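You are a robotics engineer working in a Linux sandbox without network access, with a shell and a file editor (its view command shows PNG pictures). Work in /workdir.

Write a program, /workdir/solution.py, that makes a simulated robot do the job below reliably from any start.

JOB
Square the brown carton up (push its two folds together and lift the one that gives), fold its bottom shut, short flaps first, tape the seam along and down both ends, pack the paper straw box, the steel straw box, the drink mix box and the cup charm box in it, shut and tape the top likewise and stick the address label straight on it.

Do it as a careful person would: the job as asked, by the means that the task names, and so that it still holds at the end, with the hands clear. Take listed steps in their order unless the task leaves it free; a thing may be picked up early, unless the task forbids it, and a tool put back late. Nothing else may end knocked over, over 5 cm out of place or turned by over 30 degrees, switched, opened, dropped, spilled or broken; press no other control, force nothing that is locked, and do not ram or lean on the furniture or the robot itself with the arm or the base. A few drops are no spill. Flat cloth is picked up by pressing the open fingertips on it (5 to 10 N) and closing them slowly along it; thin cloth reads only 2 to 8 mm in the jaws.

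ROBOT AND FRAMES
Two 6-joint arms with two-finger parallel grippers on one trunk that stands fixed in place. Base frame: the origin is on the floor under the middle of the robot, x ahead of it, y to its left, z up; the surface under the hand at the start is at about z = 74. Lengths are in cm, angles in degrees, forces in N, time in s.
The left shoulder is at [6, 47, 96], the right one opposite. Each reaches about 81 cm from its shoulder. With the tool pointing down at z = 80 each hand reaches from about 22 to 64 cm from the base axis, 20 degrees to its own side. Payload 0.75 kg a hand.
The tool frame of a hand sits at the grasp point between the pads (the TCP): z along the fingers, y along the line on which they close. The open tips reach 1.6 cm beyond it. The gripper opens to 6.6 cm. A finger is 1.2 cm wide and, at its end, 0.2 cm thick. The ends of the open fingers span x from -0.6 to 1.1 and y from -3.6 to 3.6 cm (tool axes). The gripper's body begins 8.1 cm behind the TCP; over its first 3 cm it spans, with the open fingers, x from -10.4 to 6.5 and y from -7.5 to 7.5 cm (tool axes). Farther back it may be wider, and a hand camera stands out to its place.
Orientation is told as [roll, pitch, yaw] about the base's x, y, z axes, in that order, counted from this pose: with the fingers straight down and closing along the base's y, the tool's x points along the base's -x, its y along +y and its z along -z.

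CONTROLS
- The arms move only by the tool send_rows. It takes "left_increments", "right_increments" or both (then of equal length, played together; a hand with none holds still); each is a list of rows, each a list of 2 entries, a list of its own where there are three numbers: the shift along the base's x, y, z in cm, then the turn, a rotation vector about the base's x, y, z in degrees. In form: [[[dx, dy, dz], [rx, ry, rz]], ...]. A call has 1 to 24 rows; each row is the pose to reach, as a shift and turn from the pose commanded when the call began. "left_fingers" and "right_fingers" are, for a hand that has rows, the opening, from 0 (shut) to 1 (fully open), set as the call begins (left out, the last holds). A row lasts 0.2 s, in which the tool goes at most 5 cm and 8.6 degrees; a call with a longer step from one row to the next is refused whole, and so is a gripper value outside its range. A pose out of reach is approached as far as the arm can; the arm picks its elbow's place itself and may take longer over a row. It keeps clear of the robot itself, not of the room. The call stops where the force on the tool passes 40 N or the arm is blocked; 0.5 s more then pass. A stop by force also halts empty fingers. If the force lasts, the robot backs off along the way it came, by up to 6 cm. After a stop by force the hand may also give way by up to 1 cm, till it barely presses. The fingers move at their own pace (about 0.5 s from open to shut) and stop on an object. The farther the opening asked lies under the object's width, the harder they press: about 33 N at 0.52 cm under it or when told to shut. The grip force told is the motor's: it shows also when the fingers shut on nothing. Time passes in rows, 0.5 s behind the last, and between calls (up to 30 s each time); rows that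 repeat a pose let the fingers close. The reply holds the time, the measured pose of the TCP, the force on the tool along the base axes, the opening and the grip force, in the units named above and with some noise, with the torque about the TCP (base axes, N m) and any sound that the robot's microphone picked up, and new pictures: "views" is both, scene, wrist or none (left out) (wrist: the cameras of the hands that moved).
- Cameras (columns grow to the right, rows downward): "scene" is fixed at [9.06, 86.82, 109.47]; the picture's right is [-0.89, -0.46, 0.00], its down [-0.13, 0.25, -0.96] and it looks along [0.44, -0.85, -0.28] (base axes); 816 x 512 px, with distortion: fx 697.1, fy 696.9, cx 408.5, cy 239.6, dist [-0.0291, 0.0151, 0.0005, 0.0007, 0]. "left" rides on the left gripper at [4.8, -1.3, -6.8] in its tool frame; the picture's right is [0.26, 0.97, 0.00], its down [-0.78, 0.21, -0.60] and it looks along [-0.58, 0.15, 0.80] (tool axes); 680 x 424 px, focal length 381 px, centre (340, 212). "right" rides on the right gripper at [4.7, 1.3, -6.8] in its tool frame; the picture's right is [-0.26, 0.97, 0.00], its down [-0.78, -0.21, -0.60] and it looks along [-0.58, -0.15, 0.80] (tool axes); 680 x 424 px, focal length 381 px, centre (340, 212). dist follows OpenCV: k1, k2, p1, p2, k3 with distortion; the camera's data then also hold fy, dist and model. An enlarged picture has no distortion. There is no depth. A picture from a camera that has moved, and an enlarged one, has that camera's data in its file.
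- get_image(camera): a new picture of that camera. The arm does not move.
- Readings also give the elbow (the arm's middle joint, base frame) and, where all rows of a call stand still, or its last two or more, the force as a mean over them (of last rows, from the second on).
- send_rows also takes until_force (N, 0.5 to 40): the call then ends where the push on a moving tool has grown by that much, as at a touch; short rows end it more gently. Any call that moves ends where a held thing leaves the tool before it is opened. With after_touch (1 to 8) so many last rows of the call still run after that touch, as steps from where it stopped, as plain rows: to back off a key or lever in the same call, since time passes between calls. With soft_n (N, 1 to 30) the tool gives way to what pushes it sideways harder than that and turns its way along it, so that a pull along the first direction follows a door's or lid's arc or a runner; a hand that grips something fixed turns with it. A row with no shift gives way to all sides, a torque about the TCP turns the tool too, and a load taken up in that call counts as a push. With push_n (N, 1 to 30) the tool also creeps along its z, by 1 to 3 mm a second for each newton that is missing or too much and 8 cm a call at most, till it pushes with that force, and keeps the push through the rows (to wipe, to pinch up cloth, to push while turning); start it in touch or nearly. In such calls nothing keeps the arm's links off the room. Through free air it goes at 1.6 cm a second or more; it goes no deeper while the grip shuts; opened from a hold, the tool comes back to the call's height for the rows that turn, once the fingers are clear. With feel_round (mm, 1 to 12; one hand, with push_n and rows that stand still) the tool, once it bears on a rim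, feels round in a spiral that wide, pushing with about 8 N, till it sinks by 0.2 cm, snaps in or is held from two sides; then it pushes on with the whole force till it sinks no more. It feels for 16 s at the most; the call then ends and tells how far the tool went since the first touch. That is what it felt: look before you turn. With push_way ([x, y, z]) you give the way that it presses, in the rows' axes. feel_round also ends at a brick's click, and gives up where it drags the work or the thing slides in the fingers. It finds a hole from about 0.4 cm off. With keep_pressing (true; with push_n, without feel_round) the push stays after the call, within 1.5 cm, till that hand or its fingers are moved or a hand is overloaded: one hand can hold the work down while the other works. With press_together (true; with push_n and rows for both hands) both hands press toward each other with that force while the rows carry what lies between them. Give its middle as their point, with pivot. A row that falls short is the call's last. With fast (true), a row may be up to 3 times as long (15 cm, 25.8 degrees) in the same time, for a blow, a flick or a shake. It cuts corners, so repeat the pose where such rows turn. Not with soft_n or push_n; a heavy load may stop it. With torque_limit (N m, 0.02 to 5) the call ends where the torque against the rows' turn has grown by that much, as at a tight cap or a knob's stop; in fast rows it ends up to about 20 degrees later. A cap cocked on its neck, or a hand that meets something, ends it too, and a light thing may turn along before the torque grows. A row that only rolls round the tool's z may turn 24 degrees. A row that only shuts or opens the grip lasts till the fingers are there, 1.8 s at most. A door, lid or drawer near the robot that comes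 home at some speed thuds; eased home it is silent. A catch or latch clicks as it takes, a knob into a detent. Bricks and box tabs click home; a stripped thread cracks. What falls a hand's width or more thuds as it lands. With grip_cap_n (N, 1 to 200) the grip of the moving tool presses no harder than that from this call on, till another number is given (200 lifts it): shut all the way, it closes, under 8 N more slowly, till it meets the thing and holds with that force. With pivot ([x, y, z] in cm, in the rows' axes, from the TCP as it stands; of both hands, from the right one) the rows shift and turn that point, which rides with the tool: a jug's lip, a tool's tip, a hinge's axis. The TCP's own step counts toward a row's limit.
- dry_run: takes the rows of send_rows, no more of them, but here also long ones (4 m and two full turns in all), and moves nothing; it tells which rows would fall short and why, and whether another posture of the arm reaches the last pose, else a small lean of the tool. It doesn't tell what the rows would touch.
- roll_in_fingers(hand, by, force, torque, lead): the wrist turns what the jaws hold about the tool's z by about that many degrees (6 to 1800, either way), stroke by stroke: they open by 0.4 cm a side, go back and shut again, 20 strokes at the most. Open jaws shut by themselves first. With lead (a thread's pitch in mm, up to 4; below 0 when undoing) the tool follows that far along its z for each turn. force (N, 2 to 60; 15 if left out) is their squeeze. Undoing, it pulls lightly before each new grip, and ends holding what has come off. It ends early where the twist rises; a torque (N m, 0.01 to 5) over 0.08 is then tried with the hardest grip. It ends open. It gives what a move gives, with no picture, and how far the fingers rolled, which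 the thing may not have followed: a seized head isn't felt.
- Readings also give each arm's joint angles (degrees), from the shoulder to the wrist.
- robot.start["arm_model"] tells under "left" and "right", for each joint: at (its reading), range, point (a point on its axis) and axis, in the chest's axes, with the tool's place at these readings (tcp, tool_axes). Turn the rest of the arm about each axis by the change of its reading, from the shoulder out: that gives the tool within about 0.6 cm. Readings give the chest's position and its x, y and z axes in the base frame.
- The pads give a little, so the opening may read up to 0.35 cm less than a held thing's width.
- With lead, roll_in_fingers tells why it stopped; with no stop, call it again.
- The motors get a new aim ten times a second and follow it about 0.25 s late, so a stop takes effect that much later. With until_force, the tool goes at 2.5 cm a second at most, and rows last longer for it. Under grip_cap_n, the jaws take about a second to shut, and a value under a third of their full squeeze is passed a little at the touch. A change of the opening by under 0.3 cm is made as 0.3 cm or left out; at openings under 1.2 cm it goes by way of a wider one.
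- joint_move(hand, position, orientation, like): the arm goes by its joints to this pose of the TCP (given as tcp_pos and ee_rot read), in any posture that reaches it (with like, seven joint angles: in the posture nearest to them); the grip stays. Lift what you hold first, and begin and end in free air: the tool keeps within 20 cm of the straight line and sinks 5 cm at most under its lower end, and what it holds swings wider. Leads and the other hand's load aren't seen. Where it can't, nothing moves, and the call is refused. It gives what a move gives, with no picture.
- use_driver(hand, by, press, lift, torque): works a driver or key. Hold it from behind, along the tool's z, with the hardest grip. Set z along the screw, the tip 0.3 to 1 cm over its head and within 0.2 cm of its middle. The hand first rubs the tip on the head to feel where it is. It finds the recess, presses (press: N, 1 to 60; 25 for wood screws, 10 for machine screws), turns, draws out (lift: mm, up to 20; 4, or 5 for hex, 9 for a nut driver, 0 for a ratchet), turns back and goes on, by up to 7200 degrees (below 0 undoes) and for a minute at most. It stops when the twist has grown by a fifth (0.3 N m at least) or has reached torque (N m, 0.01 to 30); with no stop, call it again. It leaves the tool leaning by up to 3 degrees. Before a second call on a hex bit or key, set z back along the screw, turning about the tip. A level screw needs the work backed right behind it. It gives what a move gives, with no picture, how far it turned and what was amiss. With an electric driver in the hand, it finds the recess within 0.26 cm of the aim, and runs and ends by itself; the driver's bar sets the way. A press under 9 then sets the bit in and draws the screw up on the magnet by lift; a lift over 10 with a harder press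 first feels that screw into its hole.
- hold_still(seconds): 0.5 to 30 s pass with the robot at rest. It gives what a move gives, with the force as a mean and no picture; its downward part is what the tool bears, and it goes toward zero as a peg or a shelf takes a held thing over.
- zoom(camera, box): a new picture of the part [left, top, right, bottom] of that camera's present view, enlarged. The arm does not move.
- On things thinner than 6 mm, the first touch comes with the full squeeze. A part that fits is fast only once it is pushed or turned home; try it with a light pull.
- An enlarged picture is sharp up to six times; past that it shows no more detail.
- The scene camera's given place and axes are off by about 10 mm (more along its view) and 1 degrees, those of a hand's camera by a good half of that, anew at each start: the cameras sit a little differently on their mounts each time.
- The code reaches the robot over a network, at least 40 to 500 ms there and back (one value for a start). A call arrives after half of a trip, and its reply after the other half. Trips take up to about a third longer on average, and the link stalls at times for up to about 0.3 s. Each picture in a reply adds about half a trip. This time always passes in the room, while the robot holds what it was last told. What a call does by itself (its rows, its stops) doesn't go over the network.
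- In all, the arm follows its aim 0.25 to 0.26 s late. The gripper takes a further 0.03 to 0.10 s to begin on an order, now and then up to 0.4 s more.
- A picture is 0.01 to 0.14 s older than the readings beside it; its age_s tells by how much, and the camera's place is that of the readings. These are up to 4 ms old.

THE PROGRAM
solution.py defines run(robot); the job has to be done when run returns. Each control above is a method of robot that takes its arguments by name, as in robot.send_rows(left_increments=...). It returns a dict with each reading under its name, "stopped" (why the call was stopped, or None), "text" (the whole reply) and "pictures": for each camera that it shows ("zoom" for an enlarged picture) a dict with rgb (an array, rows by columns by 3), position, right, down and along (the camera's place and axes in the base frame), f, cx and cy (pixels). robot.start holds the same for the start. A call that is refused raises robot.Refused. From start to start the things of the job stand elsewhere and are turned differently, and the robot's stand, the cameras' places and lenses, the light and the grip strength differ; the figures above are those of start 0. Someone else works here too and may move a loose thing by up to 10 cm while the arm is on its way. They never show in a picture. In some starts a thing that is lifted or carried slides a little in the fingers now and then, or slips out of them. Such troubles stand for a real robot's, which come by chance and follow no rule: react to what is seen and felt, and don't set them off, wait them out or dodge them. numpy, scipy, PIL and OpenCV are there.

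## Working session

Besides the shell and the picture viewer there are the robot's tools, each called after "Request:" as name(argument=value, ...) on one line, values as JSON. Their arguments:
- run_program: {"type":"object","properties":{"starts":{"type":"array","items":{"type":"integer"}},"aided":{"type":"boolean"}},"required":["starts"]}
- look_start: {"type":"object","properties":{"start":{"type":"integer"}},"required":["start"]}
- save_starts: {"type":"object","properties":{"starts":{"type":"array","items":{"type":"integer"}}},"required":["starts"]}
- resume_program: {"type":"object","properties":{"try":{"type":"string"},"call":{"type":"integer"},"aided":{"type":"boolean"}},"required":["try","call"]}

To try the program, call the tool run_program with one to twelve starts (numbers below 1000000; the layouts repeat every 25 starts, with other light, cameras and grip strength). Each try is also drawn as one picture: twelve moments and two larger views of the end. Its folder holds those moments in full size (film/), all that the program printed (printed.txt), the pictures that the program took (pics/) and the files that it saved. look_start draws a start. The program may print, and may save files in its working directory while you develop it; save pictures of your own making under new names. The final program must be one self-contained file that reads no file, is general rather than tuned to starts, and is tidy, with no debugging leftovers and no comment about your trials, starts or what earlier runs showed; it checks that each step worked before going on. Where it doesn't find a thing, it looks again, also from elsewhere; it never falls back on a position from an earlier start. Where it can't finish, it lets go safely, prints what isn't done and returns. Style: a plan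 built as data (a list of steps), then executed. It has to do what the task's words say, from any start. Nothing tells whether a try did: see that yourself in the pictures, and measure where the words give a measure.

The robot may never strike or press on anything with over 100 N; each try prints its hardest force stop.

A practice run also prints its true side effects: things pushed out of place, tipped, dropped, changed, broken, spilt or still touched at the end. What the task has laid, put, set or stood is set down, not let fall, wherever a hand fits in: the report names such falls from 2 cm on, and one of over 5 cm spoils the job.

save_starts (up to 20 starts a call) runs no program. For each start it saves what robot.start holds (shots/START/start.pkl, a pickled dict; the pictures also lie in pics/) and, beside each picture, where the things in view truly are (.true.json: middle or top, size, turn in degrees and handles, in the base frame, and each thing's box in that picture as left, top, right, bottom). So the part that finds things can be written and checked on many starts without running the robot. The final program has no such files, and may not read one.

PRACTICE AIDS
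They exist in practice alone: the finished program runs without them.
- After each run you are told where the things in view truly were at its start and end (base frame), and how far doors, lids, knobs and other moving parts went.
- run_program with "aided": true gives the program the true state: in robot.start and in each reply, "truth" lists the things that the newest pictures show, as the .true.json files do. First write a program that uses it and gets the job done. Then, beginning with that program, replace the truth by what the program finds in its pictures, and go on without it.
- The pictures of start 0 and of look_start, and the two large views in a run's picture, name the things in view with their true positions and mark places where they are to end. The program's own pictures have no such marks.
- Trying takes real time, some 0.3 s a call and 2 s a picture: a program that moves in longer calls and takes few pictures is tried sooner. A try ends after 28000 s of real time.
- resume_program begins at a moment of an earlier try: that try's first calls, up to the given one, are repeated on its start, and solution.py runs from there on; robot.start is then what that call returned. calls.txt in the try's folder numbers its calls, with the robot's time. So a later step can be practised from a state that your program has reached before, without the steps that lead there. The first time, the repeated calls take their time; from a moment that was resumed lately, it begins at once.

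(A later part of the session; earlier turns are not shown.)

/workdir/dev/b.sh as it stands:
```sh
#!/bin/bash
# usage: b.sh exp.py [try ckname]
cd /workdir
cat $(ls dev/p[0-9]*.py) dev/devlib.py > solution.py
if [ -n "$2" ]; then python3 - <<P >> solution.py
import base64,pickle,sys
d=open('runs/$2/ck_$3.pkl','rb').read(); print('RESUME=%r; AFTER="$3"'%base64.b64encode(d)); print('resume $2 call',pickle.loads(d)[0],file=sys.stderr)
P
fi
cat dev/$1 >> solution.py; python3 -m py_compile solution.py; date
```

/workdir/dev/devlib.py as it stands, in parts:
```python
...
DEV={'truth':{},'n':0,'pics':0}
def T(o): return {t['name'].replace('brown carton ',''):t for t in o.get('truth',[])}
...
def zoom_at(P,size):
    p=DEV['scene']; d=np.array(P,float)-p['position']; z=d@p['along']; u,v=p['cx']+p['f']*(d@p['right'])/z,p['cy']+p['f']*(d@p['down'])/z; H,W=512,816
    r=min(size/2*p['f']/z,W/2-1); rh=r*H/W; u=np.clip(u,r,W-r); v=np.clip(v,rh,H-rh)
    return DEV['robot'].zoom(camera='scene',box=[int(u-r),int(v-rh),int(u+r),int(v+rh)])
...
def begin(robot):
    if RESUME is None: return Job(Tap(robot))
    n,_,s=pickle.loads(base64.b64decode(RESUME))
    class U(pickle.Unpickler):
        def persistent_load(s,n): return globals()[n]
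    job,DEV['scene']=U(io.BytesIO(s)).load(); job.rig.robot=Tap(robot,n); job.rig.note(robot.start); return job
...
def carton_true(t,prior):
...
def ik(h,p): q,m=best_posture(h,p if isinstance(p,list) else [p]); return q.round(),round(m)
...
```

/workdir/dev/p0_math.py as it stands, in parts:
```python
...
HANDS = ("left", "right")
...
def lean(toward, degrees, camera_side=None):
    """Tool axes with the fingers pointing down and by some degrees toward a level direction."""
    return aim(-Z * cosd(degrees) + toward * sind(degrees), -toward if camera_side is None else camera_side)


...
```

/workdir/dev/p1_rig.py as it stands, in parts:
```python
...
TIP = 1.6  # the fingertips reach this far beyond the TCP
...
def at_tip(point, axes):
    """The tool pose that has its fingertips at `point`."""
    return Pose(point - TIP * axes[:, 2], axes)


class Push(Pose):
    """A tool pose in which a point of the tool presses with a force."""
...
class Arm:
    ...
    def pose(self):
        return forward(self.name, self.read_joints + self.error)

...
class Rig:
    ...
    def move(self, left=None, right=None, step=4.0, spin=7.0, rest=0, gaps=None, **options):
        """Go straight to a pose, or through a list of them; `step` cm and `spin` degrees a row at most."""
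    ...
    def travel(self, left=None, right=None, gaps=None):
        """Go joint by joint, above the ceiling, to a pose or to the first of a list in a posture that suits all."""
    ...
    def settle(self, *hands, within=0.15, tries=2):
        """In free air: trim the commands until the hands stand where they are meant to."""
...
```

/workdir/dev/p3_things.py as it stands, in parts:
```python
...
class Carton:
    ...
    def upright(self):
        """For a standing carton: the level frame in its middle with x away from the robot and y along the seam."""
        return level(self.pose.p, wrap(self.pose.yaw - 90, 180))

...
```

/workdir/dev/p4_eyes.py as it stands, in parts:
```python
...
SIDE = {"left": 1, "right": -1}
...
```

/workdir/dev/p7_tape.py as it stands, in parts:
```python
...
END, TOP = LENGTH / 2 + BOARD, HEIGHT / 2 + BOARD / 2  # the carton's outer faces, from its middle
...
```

```bash
cd /workdir; cat dev/p7_tape.py; cat dev/e35.py; cat dev/s2.py
```

```text
# ---------------------------------------------------------------- taping

END, TOP = LENGTH / 2 + BOARD, HEIGHT / 2 + BOARD / 2  # the carton's outer faces, from its middle
GUN_GRASP = Pose((-7.7, -1.75, -0.3), aim(-Z, -X))
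PAD = vec(0.55, 0, 0.8)  # the point of the tool about which a held thing swings
# The roller's way: y and z on the carton, the face's normal, the gun's slant, the force and the room left.
LEFT_LEG = [(END, 0.2, 0, 10, 0, 1), (END, 0.2, 0, 10, 0, 0.4), (END, 0.2, 0, 9, 7), (END, 0.2, 0, 9, 7), (END, 2.3, 0, 10, 7),
            (END, 4.4, 0, 12, 7), (END, 4.6, 0, 13, 0, 0.8), (END, TOP, 50, 15, 0, 1.2), (10, TOP, 90, 17, 0, 0.7),
            (10, TOP, 90, 17, 10), (10, TOP, 90, 17, 10), (7, TOP, 90, 22, 10), (4, TOP, 90, 25, 10), (0, TOP, 90, 30, 10)]
MIDWAY = [(-1, TOP, 90, 40, 0, 1), (-1, TOP, 90, 40, 0, 0.5), (-1, TOP, 90, 40, 10), (-1, TOP, 90, 40, 10)]
RIGHT_LEG = [(-4, TOP, 90, 38, 10), (-7, TOP, 90, 40, 10), (-10.4, TOP, 90, 40, 10), (-10.4, TOP, 90, 40, 0, 1),
             (-END, TOP, 135, 48, 0, 2.2), (-END, 2.7, 180, 52, 0, 2.3), (-END, 3, 180, 54, 0, 0.8), (-END, 3.3, 180, 54, 7),
             (-END, 3.3, 180, 54, 7), (-END, 1.2, 180, 54, 7), (-END, -0.8, 180, 54, 7)]


def gun_hold(numbers):
    """The tool's pose in the gun's frame: a place, and turns about the gun's x, y (the swing in the fingers) and z."""
    return Pose(numbers[:3], turn(numbers[3:] * vec(1, 0, 1)) @ turn(Y, -numbers[4]) @ GUN_GRASP.r)


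def fit_hold(views, tool, carton):
    """How the gun hangs in the fingers, with each picture aligned on the carton, and how well they bear that out."""
    def gun(numbers):
        return hanging_gun_blocks(tool @ gun_hold(numbers[:6]).inv())

    def build(numbers):
        blocks = gun(numbers) + carton.blocks()
        return [(Camera(view.camera.pose + shift, view.camera.focus, view.camera.centre), blocks)
                for view, shift in zip(views, numbers[6:].reshape(-1, 3))]

    def overlap(numbers):
        return sum(view.slide_score(gun(numbers), tool.p, np.zeros((1, 3)))[0] for view in views)

    rough = max((vec(along, -1.6, -0.9, 0, swing, 0) for along in (-9, -11, -13) for swing in range(78, 140, 3)), key=overlap)
    shifts = np.ones(3 * len(views))
    numbers, _, support = fit_edges(views, build, vec(*rough, *0 * shifts), vec(1.5, 0.25, 0.6, 2, 5, 1.2, *0.4 * shifts))
    dbg('hold', numbers=numbers.round(1), support=support, views=views, built=build(numbers), score=round(overlap(numbers), 2))  # DEV
    return gun_hold(numbers[:6]), overlap(numbers) / len(views)


def gun_on(roller, slant):
    """The hanging gun with its roller at a point, the handle slanting toward the robot's right."""
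    axes = turn(X, slant) @ np.column_stack([-Z, Y, X])
    return Pose(roller - axes @ GUN_ROLLER, axes)


def shows_tape(view, at, y, z, normal):
    """Whether the seam is more strongly coloured at (y, z) on the carton than the card on both sides of it."""
    points = at @ vec(*[(x, y, z) for x in (-5, -1.1, 1.1, 5)])
    pixels = view.camera.project(points)[None]
    strength = sample(cv2.blur((view.chroma * np.exp(-1j * np.radians(COLOURS["tape"][0]))).real.astype(np.float32), (5, 5)), pixels)[0]
    facing = unit(view.camera.pose.p - points[1]) @ at.r @ normal > 0.25
    if facing: print(f'{strength[1:3].min():.2f}/{strength[[0, 3]].max():.2f}', end=' ')  # DEV
    return facing and strength[1:3].min() > max(0.3, 1.3 * strength[[0, 3]].max())


class Taping(Folding):
    """The steps with the tape gun."""

    def slide_carton(self, y):
        """Take the standing carton between the open hands and slide it to its place, square to the robot."""
        def clamp(at, room, force=0, lift=0):
            return {hand: Push(at @ at_tip(vec(0, side * (END + room), 1.8 + lift), lean(-side * Y, 45)), -side * force * at.r[:, 1])
                    for hand, side in SIDE.items()}

        rig, goal = self.rig, self.work_place(y, self.carton.pose.p[2] - TABLE, np.eye(3))
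        for _ in range(3):
            if np.all(goal.gap(self.carton.upright()) < vec(1.5, 4)):
                return
            self.approach(lambda: clamp(self.carton.upright(), 4, lift=12), dict(left=FULL_GAP, right=FULL_GAP))
            at = self.carton.upright()
            rig.move(**clamp(at, 2), rest=1)
            rig.settle(*HANDS)
            rig.move(**clamp(at, 0), step=1)
            rig.move(**clamp(at, 0, 9), rest=1)
            rig.move(**clamp(goal, 0, 9), step=1.2, spin=2.5, rest=2)
            rig.move(**clamp(goal, 0), rest=1)
            rig.move(**clamp(goal, 2.5), step=1.5)
            rig.move(**clamp(goal, 4, lift=12))
            self.set_carton(self.carton.moved(goal @ at.inv() @ self.carton.pose))
            self.find_carton()
        raise Trouble("the carton does not slide into place")

    def take_gun(self):
        """Raise the handle round the nose, so that the gun swings in the fingers till it hangs like a pen."""
        rig = self.rig
        self.gun = self.hover("right", gun_blocks, self.gun, lambda gun: gun @ GUN_GRASP + 15 * Z, self.find_gun)
        self.gun_home = self.gun_home or self.gun
        grasp, nose, across = self.gun @ GUN_GRASP, self.gun @ GUN_NOSE, self.gun.r[:, 1]
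        rig.move(right=grasp + 4.5 * Z, rest=1, gaps=dict(right=5))
        rig.settle("right")
        rig.move(right=grasp, step=2, rest=1)
        rig.grip(right=0)
        if not 1.6 < rig.right.gap < 2.8:
            raise Trouble("the gun's handle is not between the fingers")
        rig.move(right=[Pose(grasp.turned(turn(across, angle), nose).p, grasp.r) for angle in (15, 30, 45, 55)], step=1.5, rest=1)
        rig.right.load = (10 * Z, GUN_WEIGHT)
        high = rig.right.goal + 13 * Z - 10 * self.gun.r[:, 0]
        rig.move(right=[high, high.turned(turn(across, -40), high.p)], step=2, spin=4, rest=3)
        self.hold = gun_hold(vec(-9, -1.6, -0.9, 0, 110, 0))

    def put_gun(self):
        """Stand the nose where it lay and lower the handle round it, so that the gun swings back in the fingers."""
        def tilted(angle):
            return home.turned(turn(home.r[:, 1], angle), home @ GUN_NOSE) + 0.5 * sind(angle) * Z

        def lowered(angle):
            axes = first.toward(home @ GUN_GRASP, 1 - angle / 72).r
            return Pose(tilted(angle) @ (self.hold @ PAD) - axes @ PAD, axes)

        rig, home = self.rig, self.gun_home
        first = tilted(72) @ self.hold
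        rig.move(right=[first + max(12, rig.right.goal.p[2] - first.p[2]) * Z, first + 4 * Z], step=3, spin=5, rest=1)
        rig.settle("right")
        rig.move(right=first, step=1, rest=1)
        gsee(self, 'nose')  # DEV
        rig.right.load = None
        rig.move(right=[lowered(angle) for angle in range(64, -1, -8)], step=1.2, spin=4, rest=2)
        gsee(self, 'laid')  # DEV
        self.hold = None
        rig.grip(right=5)
        rig.move(right=rig.right.goal + 14 * Z)
        self.gun = self.find_gun(home)
        if np.any(home.gap(self.gun) > vec(3.5, 20)):
            raise Trouble("the gun is not back in its place")

    def rolling(self, at, y, z, normal, slant, force=0, room=0):
        """The tool's goal for the roller on the carton at (y, z), whose face there looks `normal` degrees from left to up."""
        away = vec(0, cosd(normal), sind(normal))
        gun = at @ gun_on(vec(0, y, z) + (ROLLER_RADIUS + room) * away, slant)
        tool, push = gun @ self.hold, -force * at.r @ away
        twist = (np.cross(push, gun @ GUN_ROLLER - tool.p) + np.cross(GUN_WEIGHT * Z, gun @ GUN_ROLL - tool.p)) @ at.r[:, 0] / 100
        flex = np.sign(twist) * np.interp(abs(twist), [0.3, 0.8, 1.5], [0, 5.5, 6.3])
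        return Push(tool.turned(turn(at.r[:, 0], -flex), tool.p), push, self.hold.inv() @ GUN_ROLLER)

    def sight_gun(self, clearance):
        """Hold the gun over the seam and see from the left how it hangs."""
        rig, at = self.rig, self.carton.upright()
        over = self.rolling(at, -3, TOP, 90, 35, room=clearance)
        rig.move(right=[rig.right.goal + max(0, over.p[2] + 2 - rig.right.goal.p[2]) * Z, over], step=3, spin=5, rest=2)
        views = []
        for heading, dip in [(-65, 30), (-88, 26), (-110, 28), (-80, 45), (-100, 40)]:
            views.append(self.eyes.look("left", at @ vec(0, -4, TOP + clearance + 3), heading, dip, 38, rolls=(-20, 0, 20, 160, 180, 200)))
            if len(views) > 2:
                hold, match = fit_hold(views, rig.right.pose, self.carton)
                if match > 0.2:
                    self.hold = hold
                    gsee(self, 'sighted')  # DEV
                    return
        raise Trouble("the gun is not seen in the hand")

    def stroke(self, at, points):
        """Roll through points on the carton, making up at each for the soft arm's straying and for the face's true depth."""
        arm, strayed, depth = self.rig.right, 0.0, 0.0
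        for y, z, normal, slant, force, *room in points:
            goal = self.rolling(at, y, z, normal, slant, force, *room)
            inward, depth = -at.r @ vec(0, cosd(normal), sind(normal)), depth if force else 0.0
            self.rig.move(right=Push(goal - strayed * at.r[:, 0] + depth * inward, goal.force, goal.point), step=0.7, spin=2.5, rest=1)
            miss = arm.pose @ goal.point - goal @ goal.point
            strayed = np.clip(strayed + 0.8 * miss @ at.r[:, 0], -2, 2)
            depth = np.clip(depth + 0.8 * (miss @ inward - depth), -1.5, 2) if force else 0.0
            gsee(self, f"{(round(y,1),round(z,1),force)} d={depth:.1f} {self.rig.heard[6:]}"); self.rig.heard = ''  # DEV

    def tear_off(self, at):
        """Draw the gun up from the right end until the tape parts at the blade."""
        self.rig.move(right=[self.rolling(at, -END, -0.8, 180, 52, room=2.5), self.rolling(at, -END, TOP + 4, 180, 40, room=5),
                             self.rolling(at, -END, TOP + 8, 180, 35, room=5)], step=1.2, spin=4, rest=1)
        print('  heard', self.rig.heard); self.rig.heard = ''  # DEV

    def tack_seam(self, end):
        """With the long flaps held down, tape the right half of the seam, which keeps them shut."""
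        def holder(height):
            return at @ at_tip(vec(0, 6.5, TOP + height), lean(-Y, 41))

        rig, at = self.rig, self.carton.upright()
        self.sight_gun(8)
        rig.move(right=self.rolling(at, -7, TOP, 90, 42, room=8), spin=5)
        rig.travel(left=[holder(8.5), holder(0)])
        rig.settle("left")
        rig.move(left=[holder(0.3), Push(holder(0.3), -13 * Z)], step=1.2, rest=1)
        rig.move(right=self.rolling(at, -1, TOP, 90, 40, room=2.5), step=2)
        self.stroke(at, MIDWAY + RIGHT_LEG)
        self.tear_off(at)
        rig.move(left=[holder(0.3), holder(8.5)], step=1.5)
        flaps = [(wall, end) for wall in LONG]
        self.set_carton(self.carton.bent({(wall, end): 90 for wall in WALLS}))
        self.find_carton(flaps, ["left"])
        if min(self.carton.flaps[flap] for flap in flaps) < 78:
            raise Trouble("the tape does not hold the flaps")

    def tape_seam(self, end):
        """One strip up the left end, along the seam and down the right end, with the carton held beside the seam."""
        def holder(height):
            return at @ at_tip(vec(-5.5, 5, TOP + height), lean(turn(Z, -25) @ X, 47) @ turn(Z, 30))

        rig, at = self.rig, self.carton.upright()
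        self.sight_gun(4)
        rig.move(right=self.rolling(at, -7, TOP, 90, 42, room=6), spin=5)
        rig.travel(left=[holder(5), holder(0)], gaps=dict(left=0))
        rig.settle("left")
        rig.move(left=[holder(0.7), Push(holder(0.7), -23 * Z)], step=1, rest=1)
        rig.move(right=[self.rolling(at, END, TOP, 90, 20, room=3), self.rolling(at, END, TOP, 0, 13, room=2.5),
                        self.rolling(at, END, 0.5, 0, 10, room=2)], step=2, spin=4)
        self.stroke(at, LEFT_LEG + RIGHT_LEG)
        self.tear_off(at)
        rig.move(left=[holder(0.7), holder(6)], step=1.5)

    def check_tape(self):
        """Look along the seam from both ends: it has to show the tape's colour all the way and down both walls."""
        self.find_carton()
        at = self.carton.upright()
        spots = [(y, TOP, Z) for y in range(-10, 11, 2)] + [(side * END, z, side * Y) for side in (-1, 1) for z in (4, 3, 2)]
        for heading, dip in [(90, 42), (65, 32), (110, 55)]:
            for hand in HANDS:
                view = self.eyes.look(hand, at @ (3 * Z), -SIDE[hand] * heading, dip, 37)
                spots = [spot for spot in spots if not shows_tape(view, at, *spot)]
                print('  bare', hand, [(round(y), round(z)) for y, z, _ in spots]); view and cv2.imwrite(f"t{DEV['n']}.png", view.rgb[:, :, ::-1])  # DEV
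            if not spots:
                return
        raise Trouble("the tape does not cover the seam and both ends")
def run(robot):
    j=begin(robot); DEV['quiet']=.55; rig=j.rig
    if not steps(j,('tape_seam','bottom'),'put_gun','check_tape'): return
    trace(j,12)
    if not steps(j,'turn_over','splay_flaps'): return
    trace(j,0)
    rig.travel(left=Pose((36,30,104),lean(Y,0,-Y)),right=PARK['right'],gaps=dict(left=4))
    for g in (4,0):
        rig.grip(left=g)
        v=j.eyes.look('right',rig.left.pose@(-5*Z),90,20,40); pickle.dump((v.rgb,v.camera.pose.p,v.camera.pose.r,rig.left.pose.p,rig.left.pose.r),open(f'hand{g}.pkl','wb'))
# usage: s2.py beta 'plan as python' layouts...
exec(open('/workdir/dev/sim.py').read())
import io,contextlib
HOOK['beta']=float(sys.argv[1]); HOOK['carton']=True
B,Tp='bottom','top'
def stand(j,y=-5,bottom=(42,86,42,86)):
    j.set_carton(Carton(j.work_place(y,11.8,np.column_stack([Y,X,-Z])),90).bent({(w,B):a for w,a in zip(WALLS,bottom)}))
def filled(j,y=-5,top=(42,86,42,86)):
    j.set_carton(Carton(j.work_place(y,5.0,np.column_stack([Y,-X,Z])),90).bent({**{(w,B):90 for w in WALLS},**{(w,Tp):a for w,a in zip(WALLS,top)}}))
def taped(j): stand(j,-18,(90,90,90,90))
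def opened(j,top=(0,0,0,0)): filled(j,min(2,min(p.p[1] for p in j.goods.values())-19),top)
def sense(j,s):
    global ROLL_SENSE; ROLL_SENSE=s
Job.taped=taped; Job.opened=opened; Job.sense=sense; Job.stand=stand; Job.filled=filled
for s in map(int,sys.argv[3:]):
    b=io.StringIO()
    with contextlib.redirect_stdout(b): dry(s,eval(sys.argv[2]),lim=1.2)
    print(''.join(l for l in b.getvalue().splitlines(True) if not l.startswith(('span','  heard','  bare'))),end='')
```

```bash
cd /workdir; cat > dev/e38.py <<'E'
def run(robot):
    j=begin(robot); DEV['quiet']=.55; rig=j.rig; c=j.carton
    def clamp(at,tilt,room=0,force=0,cam=1):
        o={}
        for h,s in SIDE.items():
            R=lean(-s*Y, 90-tilt, cam*Z); P=at_tip(s*(END+room)*Y+(1.5*Z if tilt<5 else 0),R)
            o[h]=Push(at@P,-s*force*at.r[:,1])
        return o
    at=c.upright(); last=None
    for tilt,force,cam in[(8,14,1),(13,14,1),(18,14,1),(3,14,-1),(10,14,-1),(20,14,-1),(30,14,-1)]:
      try:
        C=lambda at,room=0,force=0:clamp(at,tilt,room,force,cam)
        print(tilt,cam,[ik(h,C(at)[h]) for h in HANDS])
        if cam!=last: rig.travel(**C(at+8*Z,6),gaps=dict(left=6.6,right=6.6))
        last=cam
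        rig.move(**C(at,2.5),rest=2); rig.settle(*HANDS); rig.move(**C(at,0.3),step=1)
        F=force
        rig.move(**C(at,0,F),rest=4); out=[]
        for dz in(1.5,3):
            rig.move(**C(at+dz*Z,0,F),step=1,rest=1); k=carton_true(T(zoom_at(at.p,55)),c); out.append(round(k.pose.p[2]-85.9,1))
        rig.robot.hold_still(seconds=3); k=carton_true(T(zoom_at(at.p,55)),c); out.append(round(k.pose.p[2]-85.9,1))
        print('   lift',*out,[(rig.arms[h].pose@(TIP*Z)-rig.arms[h].goal@(TIP*Z)).round(1) for h in HANDS])
        rig.move(**C(at+(3-out[-1])*Z,0,F),step=1,rest=1); rig.move(**C(at+(3-out[-1])*Z,2.5),step=1,rest=1)
        c=carton_true(T(zoom_at(at.p,55)),c); at=c.upright()
      except Trouble as e: print(e); return
E
dev/b.sh e38.py 087_start6 check_tape
```

```text
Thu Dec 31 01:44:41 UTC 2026resume 087_start6 call 386
```

Request:
resume_program(try="087_start6", call=386, aided=true)

```text
start 6: the program ran to its end; ended at 847 s after 95 calls; force stops 0; side effects: none; picture: runs/091_start6/film.png
truly, at the start (base frame, cm): brown carton middle [46.4, 9.2, 74.2], turned -80.0 degrees; paper straw box middle [45.8, 50.0, 76.0], turned -7.0 degrees; brown carton inside top [42.3, 8.4, 81.3], turned -80.0 degrees; steel straw box middle [44.9, 42.8, 75.6], turned -7.0 degrees; drink mix box middle [49.2, 34.8, 76.2], turned -7.0 degrees; cup charm box middle [38.9, 36.1, 75.9], turned -7.0 degrees; address label middle [54.4, -22.0, 81.5], turned -90.0 degrees; red tape gun middle [44.9, -39.5, 76.9], turned 5.0 degrees; white goods tray middle [44.9, 42.7, 74.6], turned -97.0 degrees; brown carton left bottom flap middle [37.9, 11.2, 74.8], turned to 0.0 degrees (shut 90.0, open 0.0); brown carton left wall middle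 [45.8, 12.6, 74.8], turned to 2.0 degrees (shut 90.0, open 0.0); brown carton front bottom flap middle [38.2, 7.7, 74.2], turned to 0.0 degrees (shut 90.0, open 0.0); brown carton left top flap middle [53.7, 14.0, 74.8], turned to 0.0 degrees (shut 90.0, open 0.0); brown carton front top flap middle [54.7, 10.6, 74.2], turned to 0.0 degrees (shut 90.0, open 0.0)
truly, at the end (base frame, cm): brown carton middle [30.2, -20.4, 85.9], turned -89.0 degrees; paper straw box middle [45.8, 50.0, 76.0], turned -7.0 degrees; brown carton inside top [37.4, -20.3, 90.1], turned -89.0 degrees; steel straw box middle [44.9, 42.8, 75.6], turned -7.0 degrees; drink mix box middle [49.2, 34.8, 76.2], turned -7.0 degrees; cup charm box middle [38.9, 36.1, 75.9], turned -7.0 degrees; address label middle [54.4, -22.0, 81.5], turned -90.0 degrees; brown carton left wall middle [37.3, -9.6, 85.9], turned to 90.1 degrees (shut 90.0, open 0.0); brown carton right wall middle [37.5, -30.9, 85.9], turned to 90.1 degrees (shut 90.0, open 0.0); brown carton left bottom flap middle [37.3, -13.1, 90.3], turned to 89.8 degrees (shut 90.0, open 0.0); brown carton right bottom flap middle [37.4, -27.4, 90.3], turned to 89.8 degrees (shut 90.0, open 0.0); brown carton left top flap middle [37.3, -9.6, 77.9], turned to 0.0 degrees (shut 90.0, open 0.0); brown carton front bottom flap middle [33.8, -20.3, 90.7], turned to 90.1 degrees (shut 90.0, open 0.0); brown carton back bottom flap middle [41.0, -20.2, 90.7], turned to 90.1 degrees (shut 90.0, open 0.0); red tape gun middle [44.8, -38.7, 76.9], turned 1.0 degrees; brown carton back wall middle [44.6, -20.2, 85.9], turned to 89.9 degrees (shut 90.0, open 0.0)
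truly, parts that move: brown carton left bottom flap turns from 90 (shut) to 0 (open) degrees: 0 at the start, 0 to 90 on the way, 89.8 at the end; brown carton left wall turns from 90 (shut) to 0 (open) degrees: 2 at the start, 2 to 90.2 on the way, 90.1 at the end; brown carton front bottom flap turns from 90 (shut) to 0 (open) degrees: 0 at the start, 0 to 90.3 on the way, 90.1 at the end; brown carton left top flap turns from 90 (shut) to 0 (open) degrees: 0 at the start, 0 to 0 on the way, 0 at the end; brown carton front top flap turns from 90 (shut) to 0 (open) degrees: 0 at the start, 0 to 0 on the way, 0 at the end; brown carton right bottom flap turns from 90 (shut) to 0 (open) degrees: 90 at the start, 89.8 to 90 on the way, 89.8 at the end; brown carton right wall turns from 90 (shut) to 0 (open) degrees: 90.2 at the start, 90.1 to 90.2 on the way, 90.1 at the end; brown carton back bottom flap turns from 90 (shut) to 0 (open) degrees: 90.3 at the start, 90.1 to 90.3 on the way, 90.1 at the end
8 1 [(array([ 46.,  47.,  94., 127.,  55.,  31.]), 23), (array([ -5.,  36., 122.,  80.,  85.,  21.]), 25)]
   lift 1.5 3.0 3.0 [array([ 0.2, -0. ,  0. ]), array([-0. , -0.2,  0.1])]
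13 1 [(array([ 47.,  45.,  93., 122.,  49.,  36.]), 25), (array([ -5.,  32., 125.,  78.,  81.,  23.]), 25)]
   lift 1.4 2.9 2.9 [array([0.4, 0.1, 0.3]), array([-0. , -0.3,  0.2])]
18 1 [(array([ 48.,  43.,  92., 115.,  43.,  42.]), 25), (array([ -5.,  28., 126.,  76.,  77.,  26.]), 25)]
   lift 1.0 2.5 2.5 [array([0.7, 0.2, 0.4]), array([-0. , -0.4,  0.3])]
3 -1 [(array([ 48.,  48.,  92., -50., -59.,  30.]), 22), (array([  -8.,   36.,  124., -100.,  -90.,   19.]), 15)]
   lift 1.3 2.9 2.9 [array([ 0.2, -0. ,  0. ]), array([ 0. , -0. ,  0.2])]
10 -1 [(array([ 48.,  47.,  91., -56., -51.,  34.]), 23), (array([  -8.,   34.,  125., -102.,  -84.,   21.]), 21)]
   lift 1.5 3.0 3.0 [array([-0. , -0. ,  0.2]), array([-0. , -0.1,  0. ])]
20 -1 [(array([ 49.,  44.,  89., -69., -41.,  47.]), 25), (array([  -7.,   27.,  127., -106.,  -75.,   27.]), 25)]
   lift -0.0 -0.0 -0.0 [array([0.4, 0. , 0.6]), array([ 0.1, -0.1,  0.2])]
30 -1 [(array([  50.,   42.,   84.,   89.,   33., -111.]), 25), (array([  -5.,   20.,  128.,   69.,   67., -145.]), 25)]
   lift -0.0 -0.0 -0.0 [array([ 0.4,  0.2, -0.1]), array([ 0. , -0.1,  0.2])]
```

```bash
cd /workdir; cat dev/sim.py; cat dev/clash.py; cat dev/sub.py
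```

```text
# kinematic dry run of the steps on all layouts: reach, joint margins, clashes with the fixed things
import sys,json,pickle
exec(open('/workdir/dev/clash.py').read())
np.set_printoptions(precision=1, suppress=True, linewidth=200)
def layout(s):
    t={}
    for f in glob.glob(f'/workdir/shots/{s}/**/*.true.json',recursive=True):
        d=json.load(open(f)); d=d if isinstance(d,list) else d.get('things',d)
        for o in d: t[o['name']]=o
    return t
class Fake:
    def __init__(s,start): s.start=start
def dbg(*a,**k): pass
def ck(*a): pass
ROWS=[]; HOOK={}
def play(s,paths,gaps=None,**o):
    for h,g in (gaps or {}).items(): s.arms[h].gap=max(g,2.17 if HOOK['step'].startswith('take_gun') else 4 if HOOK['step'].startswith('pack') else .3)
    for row in zip(*paths.values()):
        for h,g in zip(paths,row):
            a=s.arms[h]; old=a.joints; a.sent=a.command_for(g); a.read_joints=a.joints.copy(); a.jump=np.abs(a.joints-old).max()
        ROWS.append((HOOK['step'],J.carton,{h:(a.goal,a.joints,a.gap,getattr(a,'jump',0),h in paths) for h,a in s.arms.items()},HOOK.get('look'),getattr(J,'hold',None)))
def flip(s,arm,joints):
    goal=s.lifted(arm,forward(arm.name,joints),5); arm.joints=inverse(arm.name,goal,joints); arm.read_joints=arm.joints.copy(); arm.goal=goal; HOOK['flips'].append(HOOK['step']+':'+arm.name[0])
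Rig.play=play; Rig.flip_wrist=flip; Rig.settle=lambda s,*a,**k:None; Eyes.shoot=lambda s,h:None
def find_carton(s,loose=(),hands=HANDS):
    for h in hands: s.eyes.look(h,s.carton.pose.p,-SIDE[h]*55,52,48)
    s.set_carton(s.carton)
def hover(s,hand,blocks_at,pose,standoff,find): s.rig.travel(**{hand:standoff(pose)},gaps={hand:FULL_GAP}); return pose
Bench.hover=hover
Bench.find_gun=lambda s,p:p
def shows_tape(*a): return True
def gsee(*a,**k): pass
def see(*a,**k): pass
def fit_hold(views,tool,carton): return gun_hold(vec(-9.2,-1.6,-.9,0,HOOK.get('beta',112),0)),1
Bench.find_carton=find_carton; Bench.carton_is_there=lambda s,*h:True
def dry(s,plan,only=None,lim=.8,patch=None):
    global J
    t=layout(s); f=glob.glob(f'/workdir/shots/{s}/start.pkl')[0]; J=j=Job(Fake(pickle.load(open(f,'rb')))); ROWS.clear(); HOOK.update(flips=[],step='park')
    c=t['brown carton']; F=level([*c['centre'][:2],TABLE],c['yaw']+90); j.set_carton(flat_carton(F@Pose((0,-7,0))))
    l=t['address label']; j.label=level(l['centre'],l['yaw']+90); j.gun=j.gun_home=level((*(j.label.p[:2]+(-9,-17)),76.9),0)
    j.goods={k:level(t[k]['centre'],t[k]['yaw']) for k in GOODS}
    fixed=[Box('feeder',j.label,[-3.35,-5.9,-7.5],[8.65,5.9,0]),Box('label',j.label,[-5.7,-3.8,-.1],[5.7,3.8,0]),Box('trunk',Pose(),[-10,-40,60],[12.5,40,90.5]),Box('wall',j.label*0 if 0 else Pose((0,j.label.p[1]-50,0)),[-20,-20,60],[90,0,160]),Box('card',Pose(),[70,-25,74],[80,25,100])]
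    goods=[Box(k.split()[0],p,-GOODS[k][0]/2,GOODS[k][0]/2) for k,p in j.goods.items()]; gun=gun_boxes(j.gun)
    j.rig.travel(**PARK)
    if patch: patch(j)
    for n in plan:
        n=n if isinstance(n,tuple) else (n,); HOOK['step']='_'.join(map(str,n)).replace(' ','')
        try: getattr(j,n[0])(*n[1:])
        except Trouble as e: print(s,n,'TROUBLE',e)
    worst={}; WHEN={}; FIRST={}
    for k,(step,carton,arms,look,hold) in enumerate(ROWS):
        if only and not re.search(only,step): continue
        def note(key,v):
            if v<worst.get((step,key),99): worst[step,key]=v; WHEN[step,key]=k-FIRST.setdefault(step,k)
        FIRST.setdefault(step,k)
        B={}
        for h,(g,q,gap,jump,moved) in arms.items():
            if moved:
                m=joint_margin(q); sp=60.6-span(h,g)
                if m<4: note(h[0]+'.joint%d'%(1+np.argmin(np.minimum(q-JOINT_LOW,JOINT_HIGH-q))),m)
                if sp<1: note(h[0]+'.reach',sp)
                if jump>25: note(h[0]+'.jump',-jump)
            if k%3==0:
                B[h]=hand_boxes(h,g,gap)
                if h=='right' and hold is not None: B[h]+=gun_boxes(g@hold.inv())
        if k%3: continue
        body=[b for b in B['left']+B['right'] if not any(w in b.name for w in ('tip','finger','roller','blade'))]
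        for A,Bs in ((body,carton_boxes(carton) if HOOK.get('carton') else []),(B['left'],fixed+goods+B['right']),(B['right'],fixed+(gun if hold is None else [])),([b for b in B['left']+B['right'] if 'tip' not in b.name and 'finger' not in b.name],TABLEBOX)):
            for a in A:
                for b in Bs:
                    if np.linalg.norm(a.P.p-b.P.p)-np.linalg.norm(a.h)-np.linalg.norm(b.h)<lim and not ('upper' in a.name and b.name=='trunk'):
                        d=dist(a,b)
                        if d<lim: note(a.name+'/'+b.name,d)
    out={}
    for (step,key),v in worst.items(): out.setdefault(step,[]).append((v,f'{key}:{v:.1f}@{WHEN[step,key]}'))
    print(s,'rows',len(ROWS),'flips',HOOK['flips'],*[f"\n    {k}: {' '.join(x[1] for x in sorted(v)[:6])}" for k,v in out.items()])
import glob
for f in sorted(glob.glob('/workdir/dev/p[0-9]*.py'))+['/workdir/dev/devlib.py']: exec(open(f).read())
np.set_printoptions(precision=1, suppress=True, linewidth=200)
_g=np.array([[a,b,c] for a in np.linspace(-1,1,7) for b in np.linspace(-1,1,7) for c in np.linspace(-1,1,7) if sum(abs(v)==1 for v in (a,b,c))>=2])
class Box:
    def __init__(s,name,pose,lo,hi):
        lo,hi=np.array(lo,float),np.array(hi,float); s.name=name; s.P=pose@Pose((lo+hi)/2); s.h=np.abs(hi-lo)/2; s.pts=s.P@(_g*s.h); s.I=s.P.inv()
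    def sdf(s,p):
        q=np.abs(s.I@p)-s.h; return np.linalg.norm(np.maximum(q,0),axis=1)+np.minimum(q.max(1),0)
def dist(a,b): return min(a.sdf(b.pts).min(),b.sdf(a.pts).min())
def seg(name,a,b,r):
    z=unit(b-a); R=aim(z,Z if abs(z[2])<.9 else X); return Box(name,Pose(a,R),[-r,-r,0],[r,r,np.linalg.norm(b-a)])
def hand_boxes(h,P,gap=0,arm=True):
    n=h[0]+'.'; B=[]; sy=-1 if h=='left' else 1
    for s in (1,-1):
        for z0,z1,x0,x1,t in ((1.6,.6,-.6,.7,.45),(.6,-.9,-1.4,1.1,.9),(-.9,-2.6,-2.4,1.6,1.5),(-2.6,-8.1,-3.6,2.2,2.3)):
            B.append(Box(n+('tip' if z0>1 else 'finger'),P,[x0,s*gap/2,z1],[x1,s*(gap/2+t),z0]))
    B+=[Box(n+'cam',P,[3.8,sy*1.3-1,-8.2],[6.2,sy*1.3+1,-6.2]),Box(n+'rail',P,[-3,-7.5,-11],[3,7.5,-8.1]),Box(n+'d405',P,[-10.8,-2.2,-14.5],[-6.3,2.2,-10]),
        Box(n+'palm',P,[-3.6,-3.6,-17],[3.6,3.6,-11])]
    if arm:
        q=ik(h,P)[0]*MIRROR[h]; el=SHOULDER[h]+turn(Z,q[0])@turn(Y,q[1])@UPPER_ARM; w=P@vec(0,0,-19.97)
        B+=[Box(n+'wrist',P,[-4,-4,-24],[4,4,-17]),seg(n+'fore',el,w,3.8),seg(n+'upper',SHOULDER[h],el,4)]
    return B
def gun_boxes(G):
    B=[Box('g.handle',G,[-15.05,-2.7,-1.6],[-2.1,-.68,1.6]),Box('g.roller',G,[13,-6.1,-2.4],[15.2,-3.9,2.8]),Box('g.blade',G,[12.2,-3,-2.4],[12.8,-2.1,2.8])]
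    for a in (0,30,60): B.append(Box('g.roll',G@Pose([3.76,1.09,0],turn(Z,a)),[-5.3,-1.5,-2.4],[5.3,1.5,2.6])); B.append(Box('g.roll',G@Pose([3.76,1.09,0],turn(Z,a+90)),[-5.3,-1.5,-2.4],[5.3,1.5,2.6]))
    return B
def carton_boxes(c):
    B=[]
    for w in WALLS:
        L=(LENGTH if w in LONG else WIDTH)/2
        B.append(Box('c.'+w,c.wall(w),[-L,-.18,-4.8],[L,.18,4.8]))
        for e in ENDS: B.append(Box(f'c.{w}.{e}',c.flap(w,e),[-L,-.18,0],[L,.18,7]))
    return B
TABLEBOX=[Box('table',Pose(),[20,-80,60],[90,80,74])]
def clash(A,B,lim=2.5,skip=()):
    out={}
    for a in A:
        for b in B:
            if np.linalg.norm(a.P.p-b.P.p)-np.linalg.norm(a.h)-np.linalg.norm(b.h)>lim or any(k in a.name or k in b.name for k in skip): continue
            d=dist(a,b)
            if d<lim: out[a.name,b.name]=min(d,out.get((a.name,b.name),9))
    return ' '.join(f'{a}/{b}:{d:.1f}' for (a,b),d in sorted(out.items(),key=lambda t:t[1])[:5])
def span(h,P): return np.linalg.norm(P@vec(0,0,-19.97)-SHOULDER[h])
def sub(f,a,b,n=1):
    f='/workdir/dev/'+f; s=open(f).read(); assert s.count(a)>=1,(f,a); open(f,'w').write(s.replace(a,b) if n==0 else s.replace(a,b,n))
def cut(f,a,b,new):
    f='/workdir/dev/'+f; s=open(f).read(); i=s.index(a); j=s.index(b,i+len(a)) if b else len(s); open(f,'w').write(s[:i]+new+s[j:])
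```

```bash
cd /workdir; cat dev/p2_sight.py
```

```text
# ---------------------------------------------------------------- fitting block models to pictures

# Hue (degrees in the plane of log colour ratios), its tolerance, and the least strength of each colour.
COLOURS = {"card": (52, 19, 0.19), "orange": (50, 20, 0.42), "red": (3, 18, 0.35), "blue": (-120, 24, 0.28),
           "purple": (-58, 22, 0.12), "tape": (56, 20, 0.62)}
OVER_PRINT = cv2.getStructuringElement(cv2.MORPH_ELLIPSE, (31, 31))  # bridges the printing on a box
CORNERS = np.array([[a, b, c] for a in (-1, 1) for b in (-1, 1) for c in (-1, 1)], float)
EDGES = [(i, j) for i in range(8) for j in range(i) if np.abs(CORNERS[i] - CORNERS[j]).sum() == 2]


class Block:
    """A box-shaped part of a model, given by two opposite corners in a frame. Colour None only hides things."""

    def __init__(self, frame, low, high, colour):
        low, high = vec(*low), vec(*high)
        self.pose, self.half, self.colour = frame @ Pose((low + high) / 2), np.abs(high - low) / 2, colour


def cast(blocks, origin, rays):
    """For each ray: the index of the block that it meets first (or -1), how far along, and the normal there."""
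    first, depth, normal = np.full(len(rays), -1), np.full(len(rays), np.inf), np.zeros((len(rays), 3))
    for index, block in enumerate(blocks):
        start, way = (origin - block.pose.p) @ block.pose.r, rays @ block.pose.r + 1e-12
        entries, exits = np.sort([(-block.half - start) / way, (block.half - start) / way], axis=0)
        near = entries.max(axis=1)
        met = (near < exits.min(axis=1)) & (near > 0) & (near < depth)
        first[met], depth[met], normal[met] = index, near[met], block.pose.r.T[entries.argmax(axis=1)[met]]
    return first, depth, normal


def ramp(value, low, high):
    return np.clip((value - low) / (high - low), 0, 1).astype(np.float32)


def likeness(chroma, colour):
    hue, tolerance, least = COLOURS[colour]
    return (ramp(np.abs(chroma), 0.6 * least, 1.4 * least)
            * ramp(np.abs(wrap(np.angle(chroma, deg=True) - hue)), 1.3 * tolerance, 0.8 * tolerance))


def sample(image, pixels, outside=0.0):
    flat = pixels.reshape(-1, pixels.shape[-2], 2).astype(np.float32)
    return cv2.remap(image, flat, None, cv2.INTER_LINEAR, borderValue=outside).reshape(pixels.shape[:-1])


class Camera:
    """A pinhole camera."""

    def __init__(self, pose, focus, centre):
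        self.pose, self.focus, self.centre = pose, focus, centre

    def project(self, points):
        local = (points - self.pose.p) @ self.pose.r
        return self.centre + self.focus * local[..., :2] / np.maximum(local[..., 2:], 0.5)

    def rays(self, pixels):
        return np.column_stack([(pixels - self.centre) / self.focus, np.ones(len(pixels))]) @ self.pose.r.T


class View:
    """A picture of a hand's camera."""

    def __init__(self, rgb, camera, white=None):
        self.rgb, self.camera = rgb, camera
        log = np.log(cv2.GaussianBlur(self.rgb.astype(np.float32), (0, 0), 1.0) + 8)
        self.light = log.mean(axis=2)
        chroma = log[..., 0] - log[..., 1] + 1j * (log[..., 1] - log[..., 2])
        if white is None:
            grey = chroma[(np.abs(chroma) < 0.25) & (self.light > np.percentile(self.light, 40))]
            white = np.median(grey.real) + 1j * np.median(grey.imag) if grey.size else 0
        self.white, self.chroma = white, chroma - white
        shade = np.percentile(self.light, 85) - self.light
        paled = ramp(shade, 0.4, 0.9)  # card in the shade shows less colour and more grain
        card = likeness(self.chroma + paled * (1.7 * ndimage.gaussian_filter(self.chroma, 1.3) - self.chroma), "card")
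        dark = (shade > 0.75) & (np.abs(self.chroma) < 0.33) & (card < 0.5)
        self.clear = 1 - cv2.morphologyEx(dark.astype(np.float32), cv2.MORPH_OPEN, np.ones((7, 7)))
        self.shares = {"card": card}

    def share(self, colour):
        """How much each pixel looks like a colour, from 0 to 1."""
        if colour == "white" and colour not in self.shares:
            paper = cv2.morphologyEx(self.light, cv2.MORPH_CLOSE, np.ones((9, 9)))
            table = np.median(self.light[self.clear > 0])
            self.shares[colour] = ramp(paper, table + 0.05, table + 0.22) * ramp(np.abs(self.chroma), 0.3, 0.2)
        if colour not in self.shares:
            share = likeness(self.chroma, colour)
            solid = cv2.morphologyEx(share * self.clear, cv2.MORPH_OPEN, np.ones((3, 3)))
            self.shares[colour] = np.maximum(share, cv2.morphologyEx(solid, cv2.MORPH_CLOSE, OVER_PRINT))
        return self.shares[colour]

    def usable(self, colour):
        """Dark patches are taken for the robot and left out, except round the label, which lies on a dark feeder."""
        return np.ones_like(self.clear) if colour == "white" else self.clear

    def slide_score(self, blocks, about, moves):
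        """How well the coloured blocks match the picture after each (dx, dy, turn about `about`)."""
        outline = self.camera.project(np.vstack([b.pose @ (CORNERS * b.half) for b in blocks if b.colour]))
        low, high = np.maximum(outline.min(axis=0), -200) - 20, np.minimum(outline.max(axis=0), 900) + 20
        if np.any(high <= low):
            return np.zeros(len(moves))
        cell = max(3.0, np.sqrt(np.prod(high - low) / 900))
        grid = np.stack(np.meshgrid(*(np.arange(a, b, cell) for a, b in zip(low, high))), axis=-1)
        rays = self.camera.rays(grid.reshape(-1, 2))
        first, depth, _ = cast(blocks, self.camera.pose.p, rays)
        colours = np.array([b.colour or "" for b in blocks] + [""])[first].reshape(grid.shape[:2])
        score, total = np.zeros(len(moves)), 1e-6
        spin = np.exp(1j * np.radians(moves[:, 2:]))
        for colour in set(colours.ravel()) - {""}:
            away, nearest = ndimage.distance_transform_edt(colours != colour, return_indices=True)
            used = (away <= 2).ravel() & ((first < 0) | (colours != "").ravel())
            reach = depth.reshape(away.shape)[tuple(nearest)].ravel()
            points = self.camera.pose.p + rays[used] * reach[used, None]
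            flat = ((points[:, 0] - about[0]) + 1j * (points[:, 1] - about[1])) * spin
            moved = np.stack(np.broadcast_arrays(flat.real + about[0] + moves[:, :1], flat.imag + about[1] + moves[:, 1:2],
                                                 points[:, 2]), axis=-1)
            evidence = cv2.blur((2 * self.share(colour) - 1) * self.usable(colour), (int(cell), int(cell)))
            inside = away.ravel()[used] == 0
            weights = np.where(inside, 1.0, -min(1.0, 0.6 * inside.sum() / max(1, (~inside).sum())))
            score += sample(evidence, self.camera.project(moved)) @ weights
            total += used.sum()
        return score / total

    def edge_matches(self, blocks, camera, reach):
        """Points on the model's visible edges, and the places across the edge where the picture shows them."""
        owner, local, along = [], [], []
        usable = self.usable(blocks[0].colour)
        for index, block in enumerate(blocks):
            for i, j in EDGES if block.colour else ():
                a, b = CORNERS[i] * block.half, CORNERS[j] * block.half
                count = int(np.linalg.norm(b - a) / 0.8)
                owner += [index] * count
                local += [(a + (b - a) * (k + 0.5) / count) / block.half for k in range(count)]
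                along += [block.pose.r @ unit(b - a)] * count
        owner, local, along = np.array(owner), np.array(local), np.array(along)
        points = block_points(blocks, owner, local)
        pixels = camera.project(points)
        tangent = camera.project(points + 0.2 * along) - pixels
        length = np.linalg.norm(tangent, axis=1)
        across = tangent[:, ::-1] * vec(1, -1) / (length[:, None] + 1e-9)
        distance = (points - camera.pose.p) @ camera.pose.r[:, 2]
        sides = [cast(blocks, camera.pose.p, camera.rays(pixels + side * across)) for side in (-1.2, 1.2)]
        (one, near_one, face_one), (two, near_two, face_two) = sides
        names = np.array([b.colour or "hidden" for b in blocks] + [""])
        bent = ((np.abs((face_one * face_two).sum(axis=1)) < 0.8) | (names[one] != names[two])
                | (np.maximum(near_one, near_two) > distance + 2))
        seen = ((np.minimum(near_one, near_two) > distance - 0.6) & ((one == owner) | (two == owner)) & bent
                & (length > 0.3) & (distance > 4) & (names[one] != "hidden") & (names[two] != "hidden")
                & (sample(usable, pixels[None])[0] > 0.5))
        if not seen.any():
            return owner[:0], local[:0], pixels[:0], across[:0], np.zeros(0), 0
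        owner, local, pixels, across, one, two = (a[seen] for a in (owner, local, pixels, across, one, two))
        offsets = np.arange(-reach - 3, reach + 4)
        lines = pixels[:, None] + offsets[:, None] * across[:, None]

        def step(profile):
            return (profile[:, 4:-2] + profile[:, 5:-1] - profile[:, 1:-5] - profile[:, 2:-4]) / 2

        shade = np.tanh(np.abs(step(sample(self.light, lines))) / 0.3)
        sign = (names[two] == names[owner]).astype(float) - (names[one] == names[owner])
        response = shade * np.where(sign == 0, 0.6, 0.25)[:, None]
        for colour in set(names[owner]):
            mine = names[owner] == colour
            change = step(sample(self.share(colour), lines[mine]))
            response[mine] += np.where(sign[mine, None] == 0, -np.abs(change), sign[mine, None] * change)
        response *= ndimage.minimum_filter1d(sample(usable, lines), 7)[:, 3:-3]
        best = (response * np.exp(-0.5 * (offsets[3:-3] / reach) ** 2)).argmax(axis=1).clip(1, 2 * reach - 1)
        before, peak, after = (response[np.arange(len(best)), best + k] for k in (-1, 0, 1))
        found = best - reach + np.clip((after - before) / (2 * np.maximum(2 * peak - before - after, 1e-3)), -1, 1)
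        return owner, local, pixels + found[:, None] * across, across, ramp(peak, 0.08, 0.7), np.abs(sign)


def block_points(blocks, owner, local):
    places, axes = np.array([b.pose.p for b in blocks]), np.array([b.pose.r * b.half for b in blocks])
    return places[owner] + np.einsum("nij,nj->ni", axes[owner], local)


def fit_edges(views, build, guess, spread, start=None, reaches=(14, 10, 7, 5, 4, 3)):
    """Fit numbers to pictures. build(numbers) gives each view's camera pose and blocks.

    Returns the numbers, their uncertainty, and the share of the visible outline that the pictures bear out.
    """
    numbers = guess if start is None else start
    for reach in reaches:
        matches = [view.edge_matches(blocks, camera, reach) for view, (camera, blocks) in zip(views, build(numbers))]

        def misses(values):
            return np.concatenate([((camera.project(block_points(blocks, m[0], m[1])) - m[2]) * m[3]).sum(axis=1)
                                   for (camera, blocks), m in zip(build(values), matches)])

        miss, trust = misses(numbers), np.concatenate([m[4] for m in matches])
        slopes = np.column_stack([(misses(numbers + nudge) - miss) / 0.01 for nudge in np.diag(0.01 * spread)])
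        change = np.zeros(len(guess))
        for scale in reach * vec(0.6, 0.4, 0.3, 0.3):
            weight = trust / (1 + ((miss + slopes @ change) / scale) ** 2) ** 2 / 6
            stiffness = slopes.T @ (slopes * weight[:, None]) + np.eye(len(guess))
            change = -np.linalg.solve(stiffness, slopes.T @ (weight * miss) + (numbers - guess) / spread)
        numbers = numbers + change * spread
    outline = np.concatenate([m[5] * np.ones(len(m[4])) for m in matches])
    support = (outline * trust * (np.abs(miss + slopes @ change) < 2)).sum() / (outline.sum() + 4)
    return numbers, spread * np.sqrt(np.diag(np.linalg.inv(stiffness))), support


def slide(views, blocks, pose, reach, swing):
    """The pose on the table, within a reach and a turn of the given one, at which the blocks match best."""
    pitch = max(0.6, reach / 10)
    shifts = pitch * np.arange(-round(reach / pitch), round(reach / pitch) + 1)
    turns = np.linspace(-swing, swing, 2 * int(np.ceil(swing / 6)) + 1)
    moves = np.stack(np.meshgrid(shifts, shifts, turns), axis=-1).reshape(-1, 3)
    score = sum(view.slide_score(blocks, pose.p, moves) for view in views)
    return slid(pose, moves[np.argmax(score - 1e-4 * np.abs(moves).sum(axis=1))])


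def slid(pose, move):
    return pose.turned(turn(Z, move[2]), pose.p) + vec(move[0], move[1], 0)


def place(views, blocks_at, pose, reach=3.0, swing=8.0, shape=(), leeway=()):
    """Find a thing on the table. blocks_at(pose, *shape) is its model; its shape numbers are fitted too."""
    if reach > 6:
        pose = slide(views, blocks_at(pose, *shape), pose, reach, swing)
        reach, swing = 2.0, max(6.0, swing / 2)
    if reach:
        pose = slide(views, blocks_at(pose, *shape), pose, reach, swing)

    def build(numbers):
        blocks = blocks_at(slid(pose, numbers), *numbers[3:])
        return [(view.camera, blocks) for view in views]

    numbers, _, support = fit_edges(views, build, vec(0, 0, 0, *shape), vec(1.5, 1.5, 6, *leeway), reaches=(10, 7, 5, 3, 3))
    return slid(pose, numbers), numbers[3:], support
```

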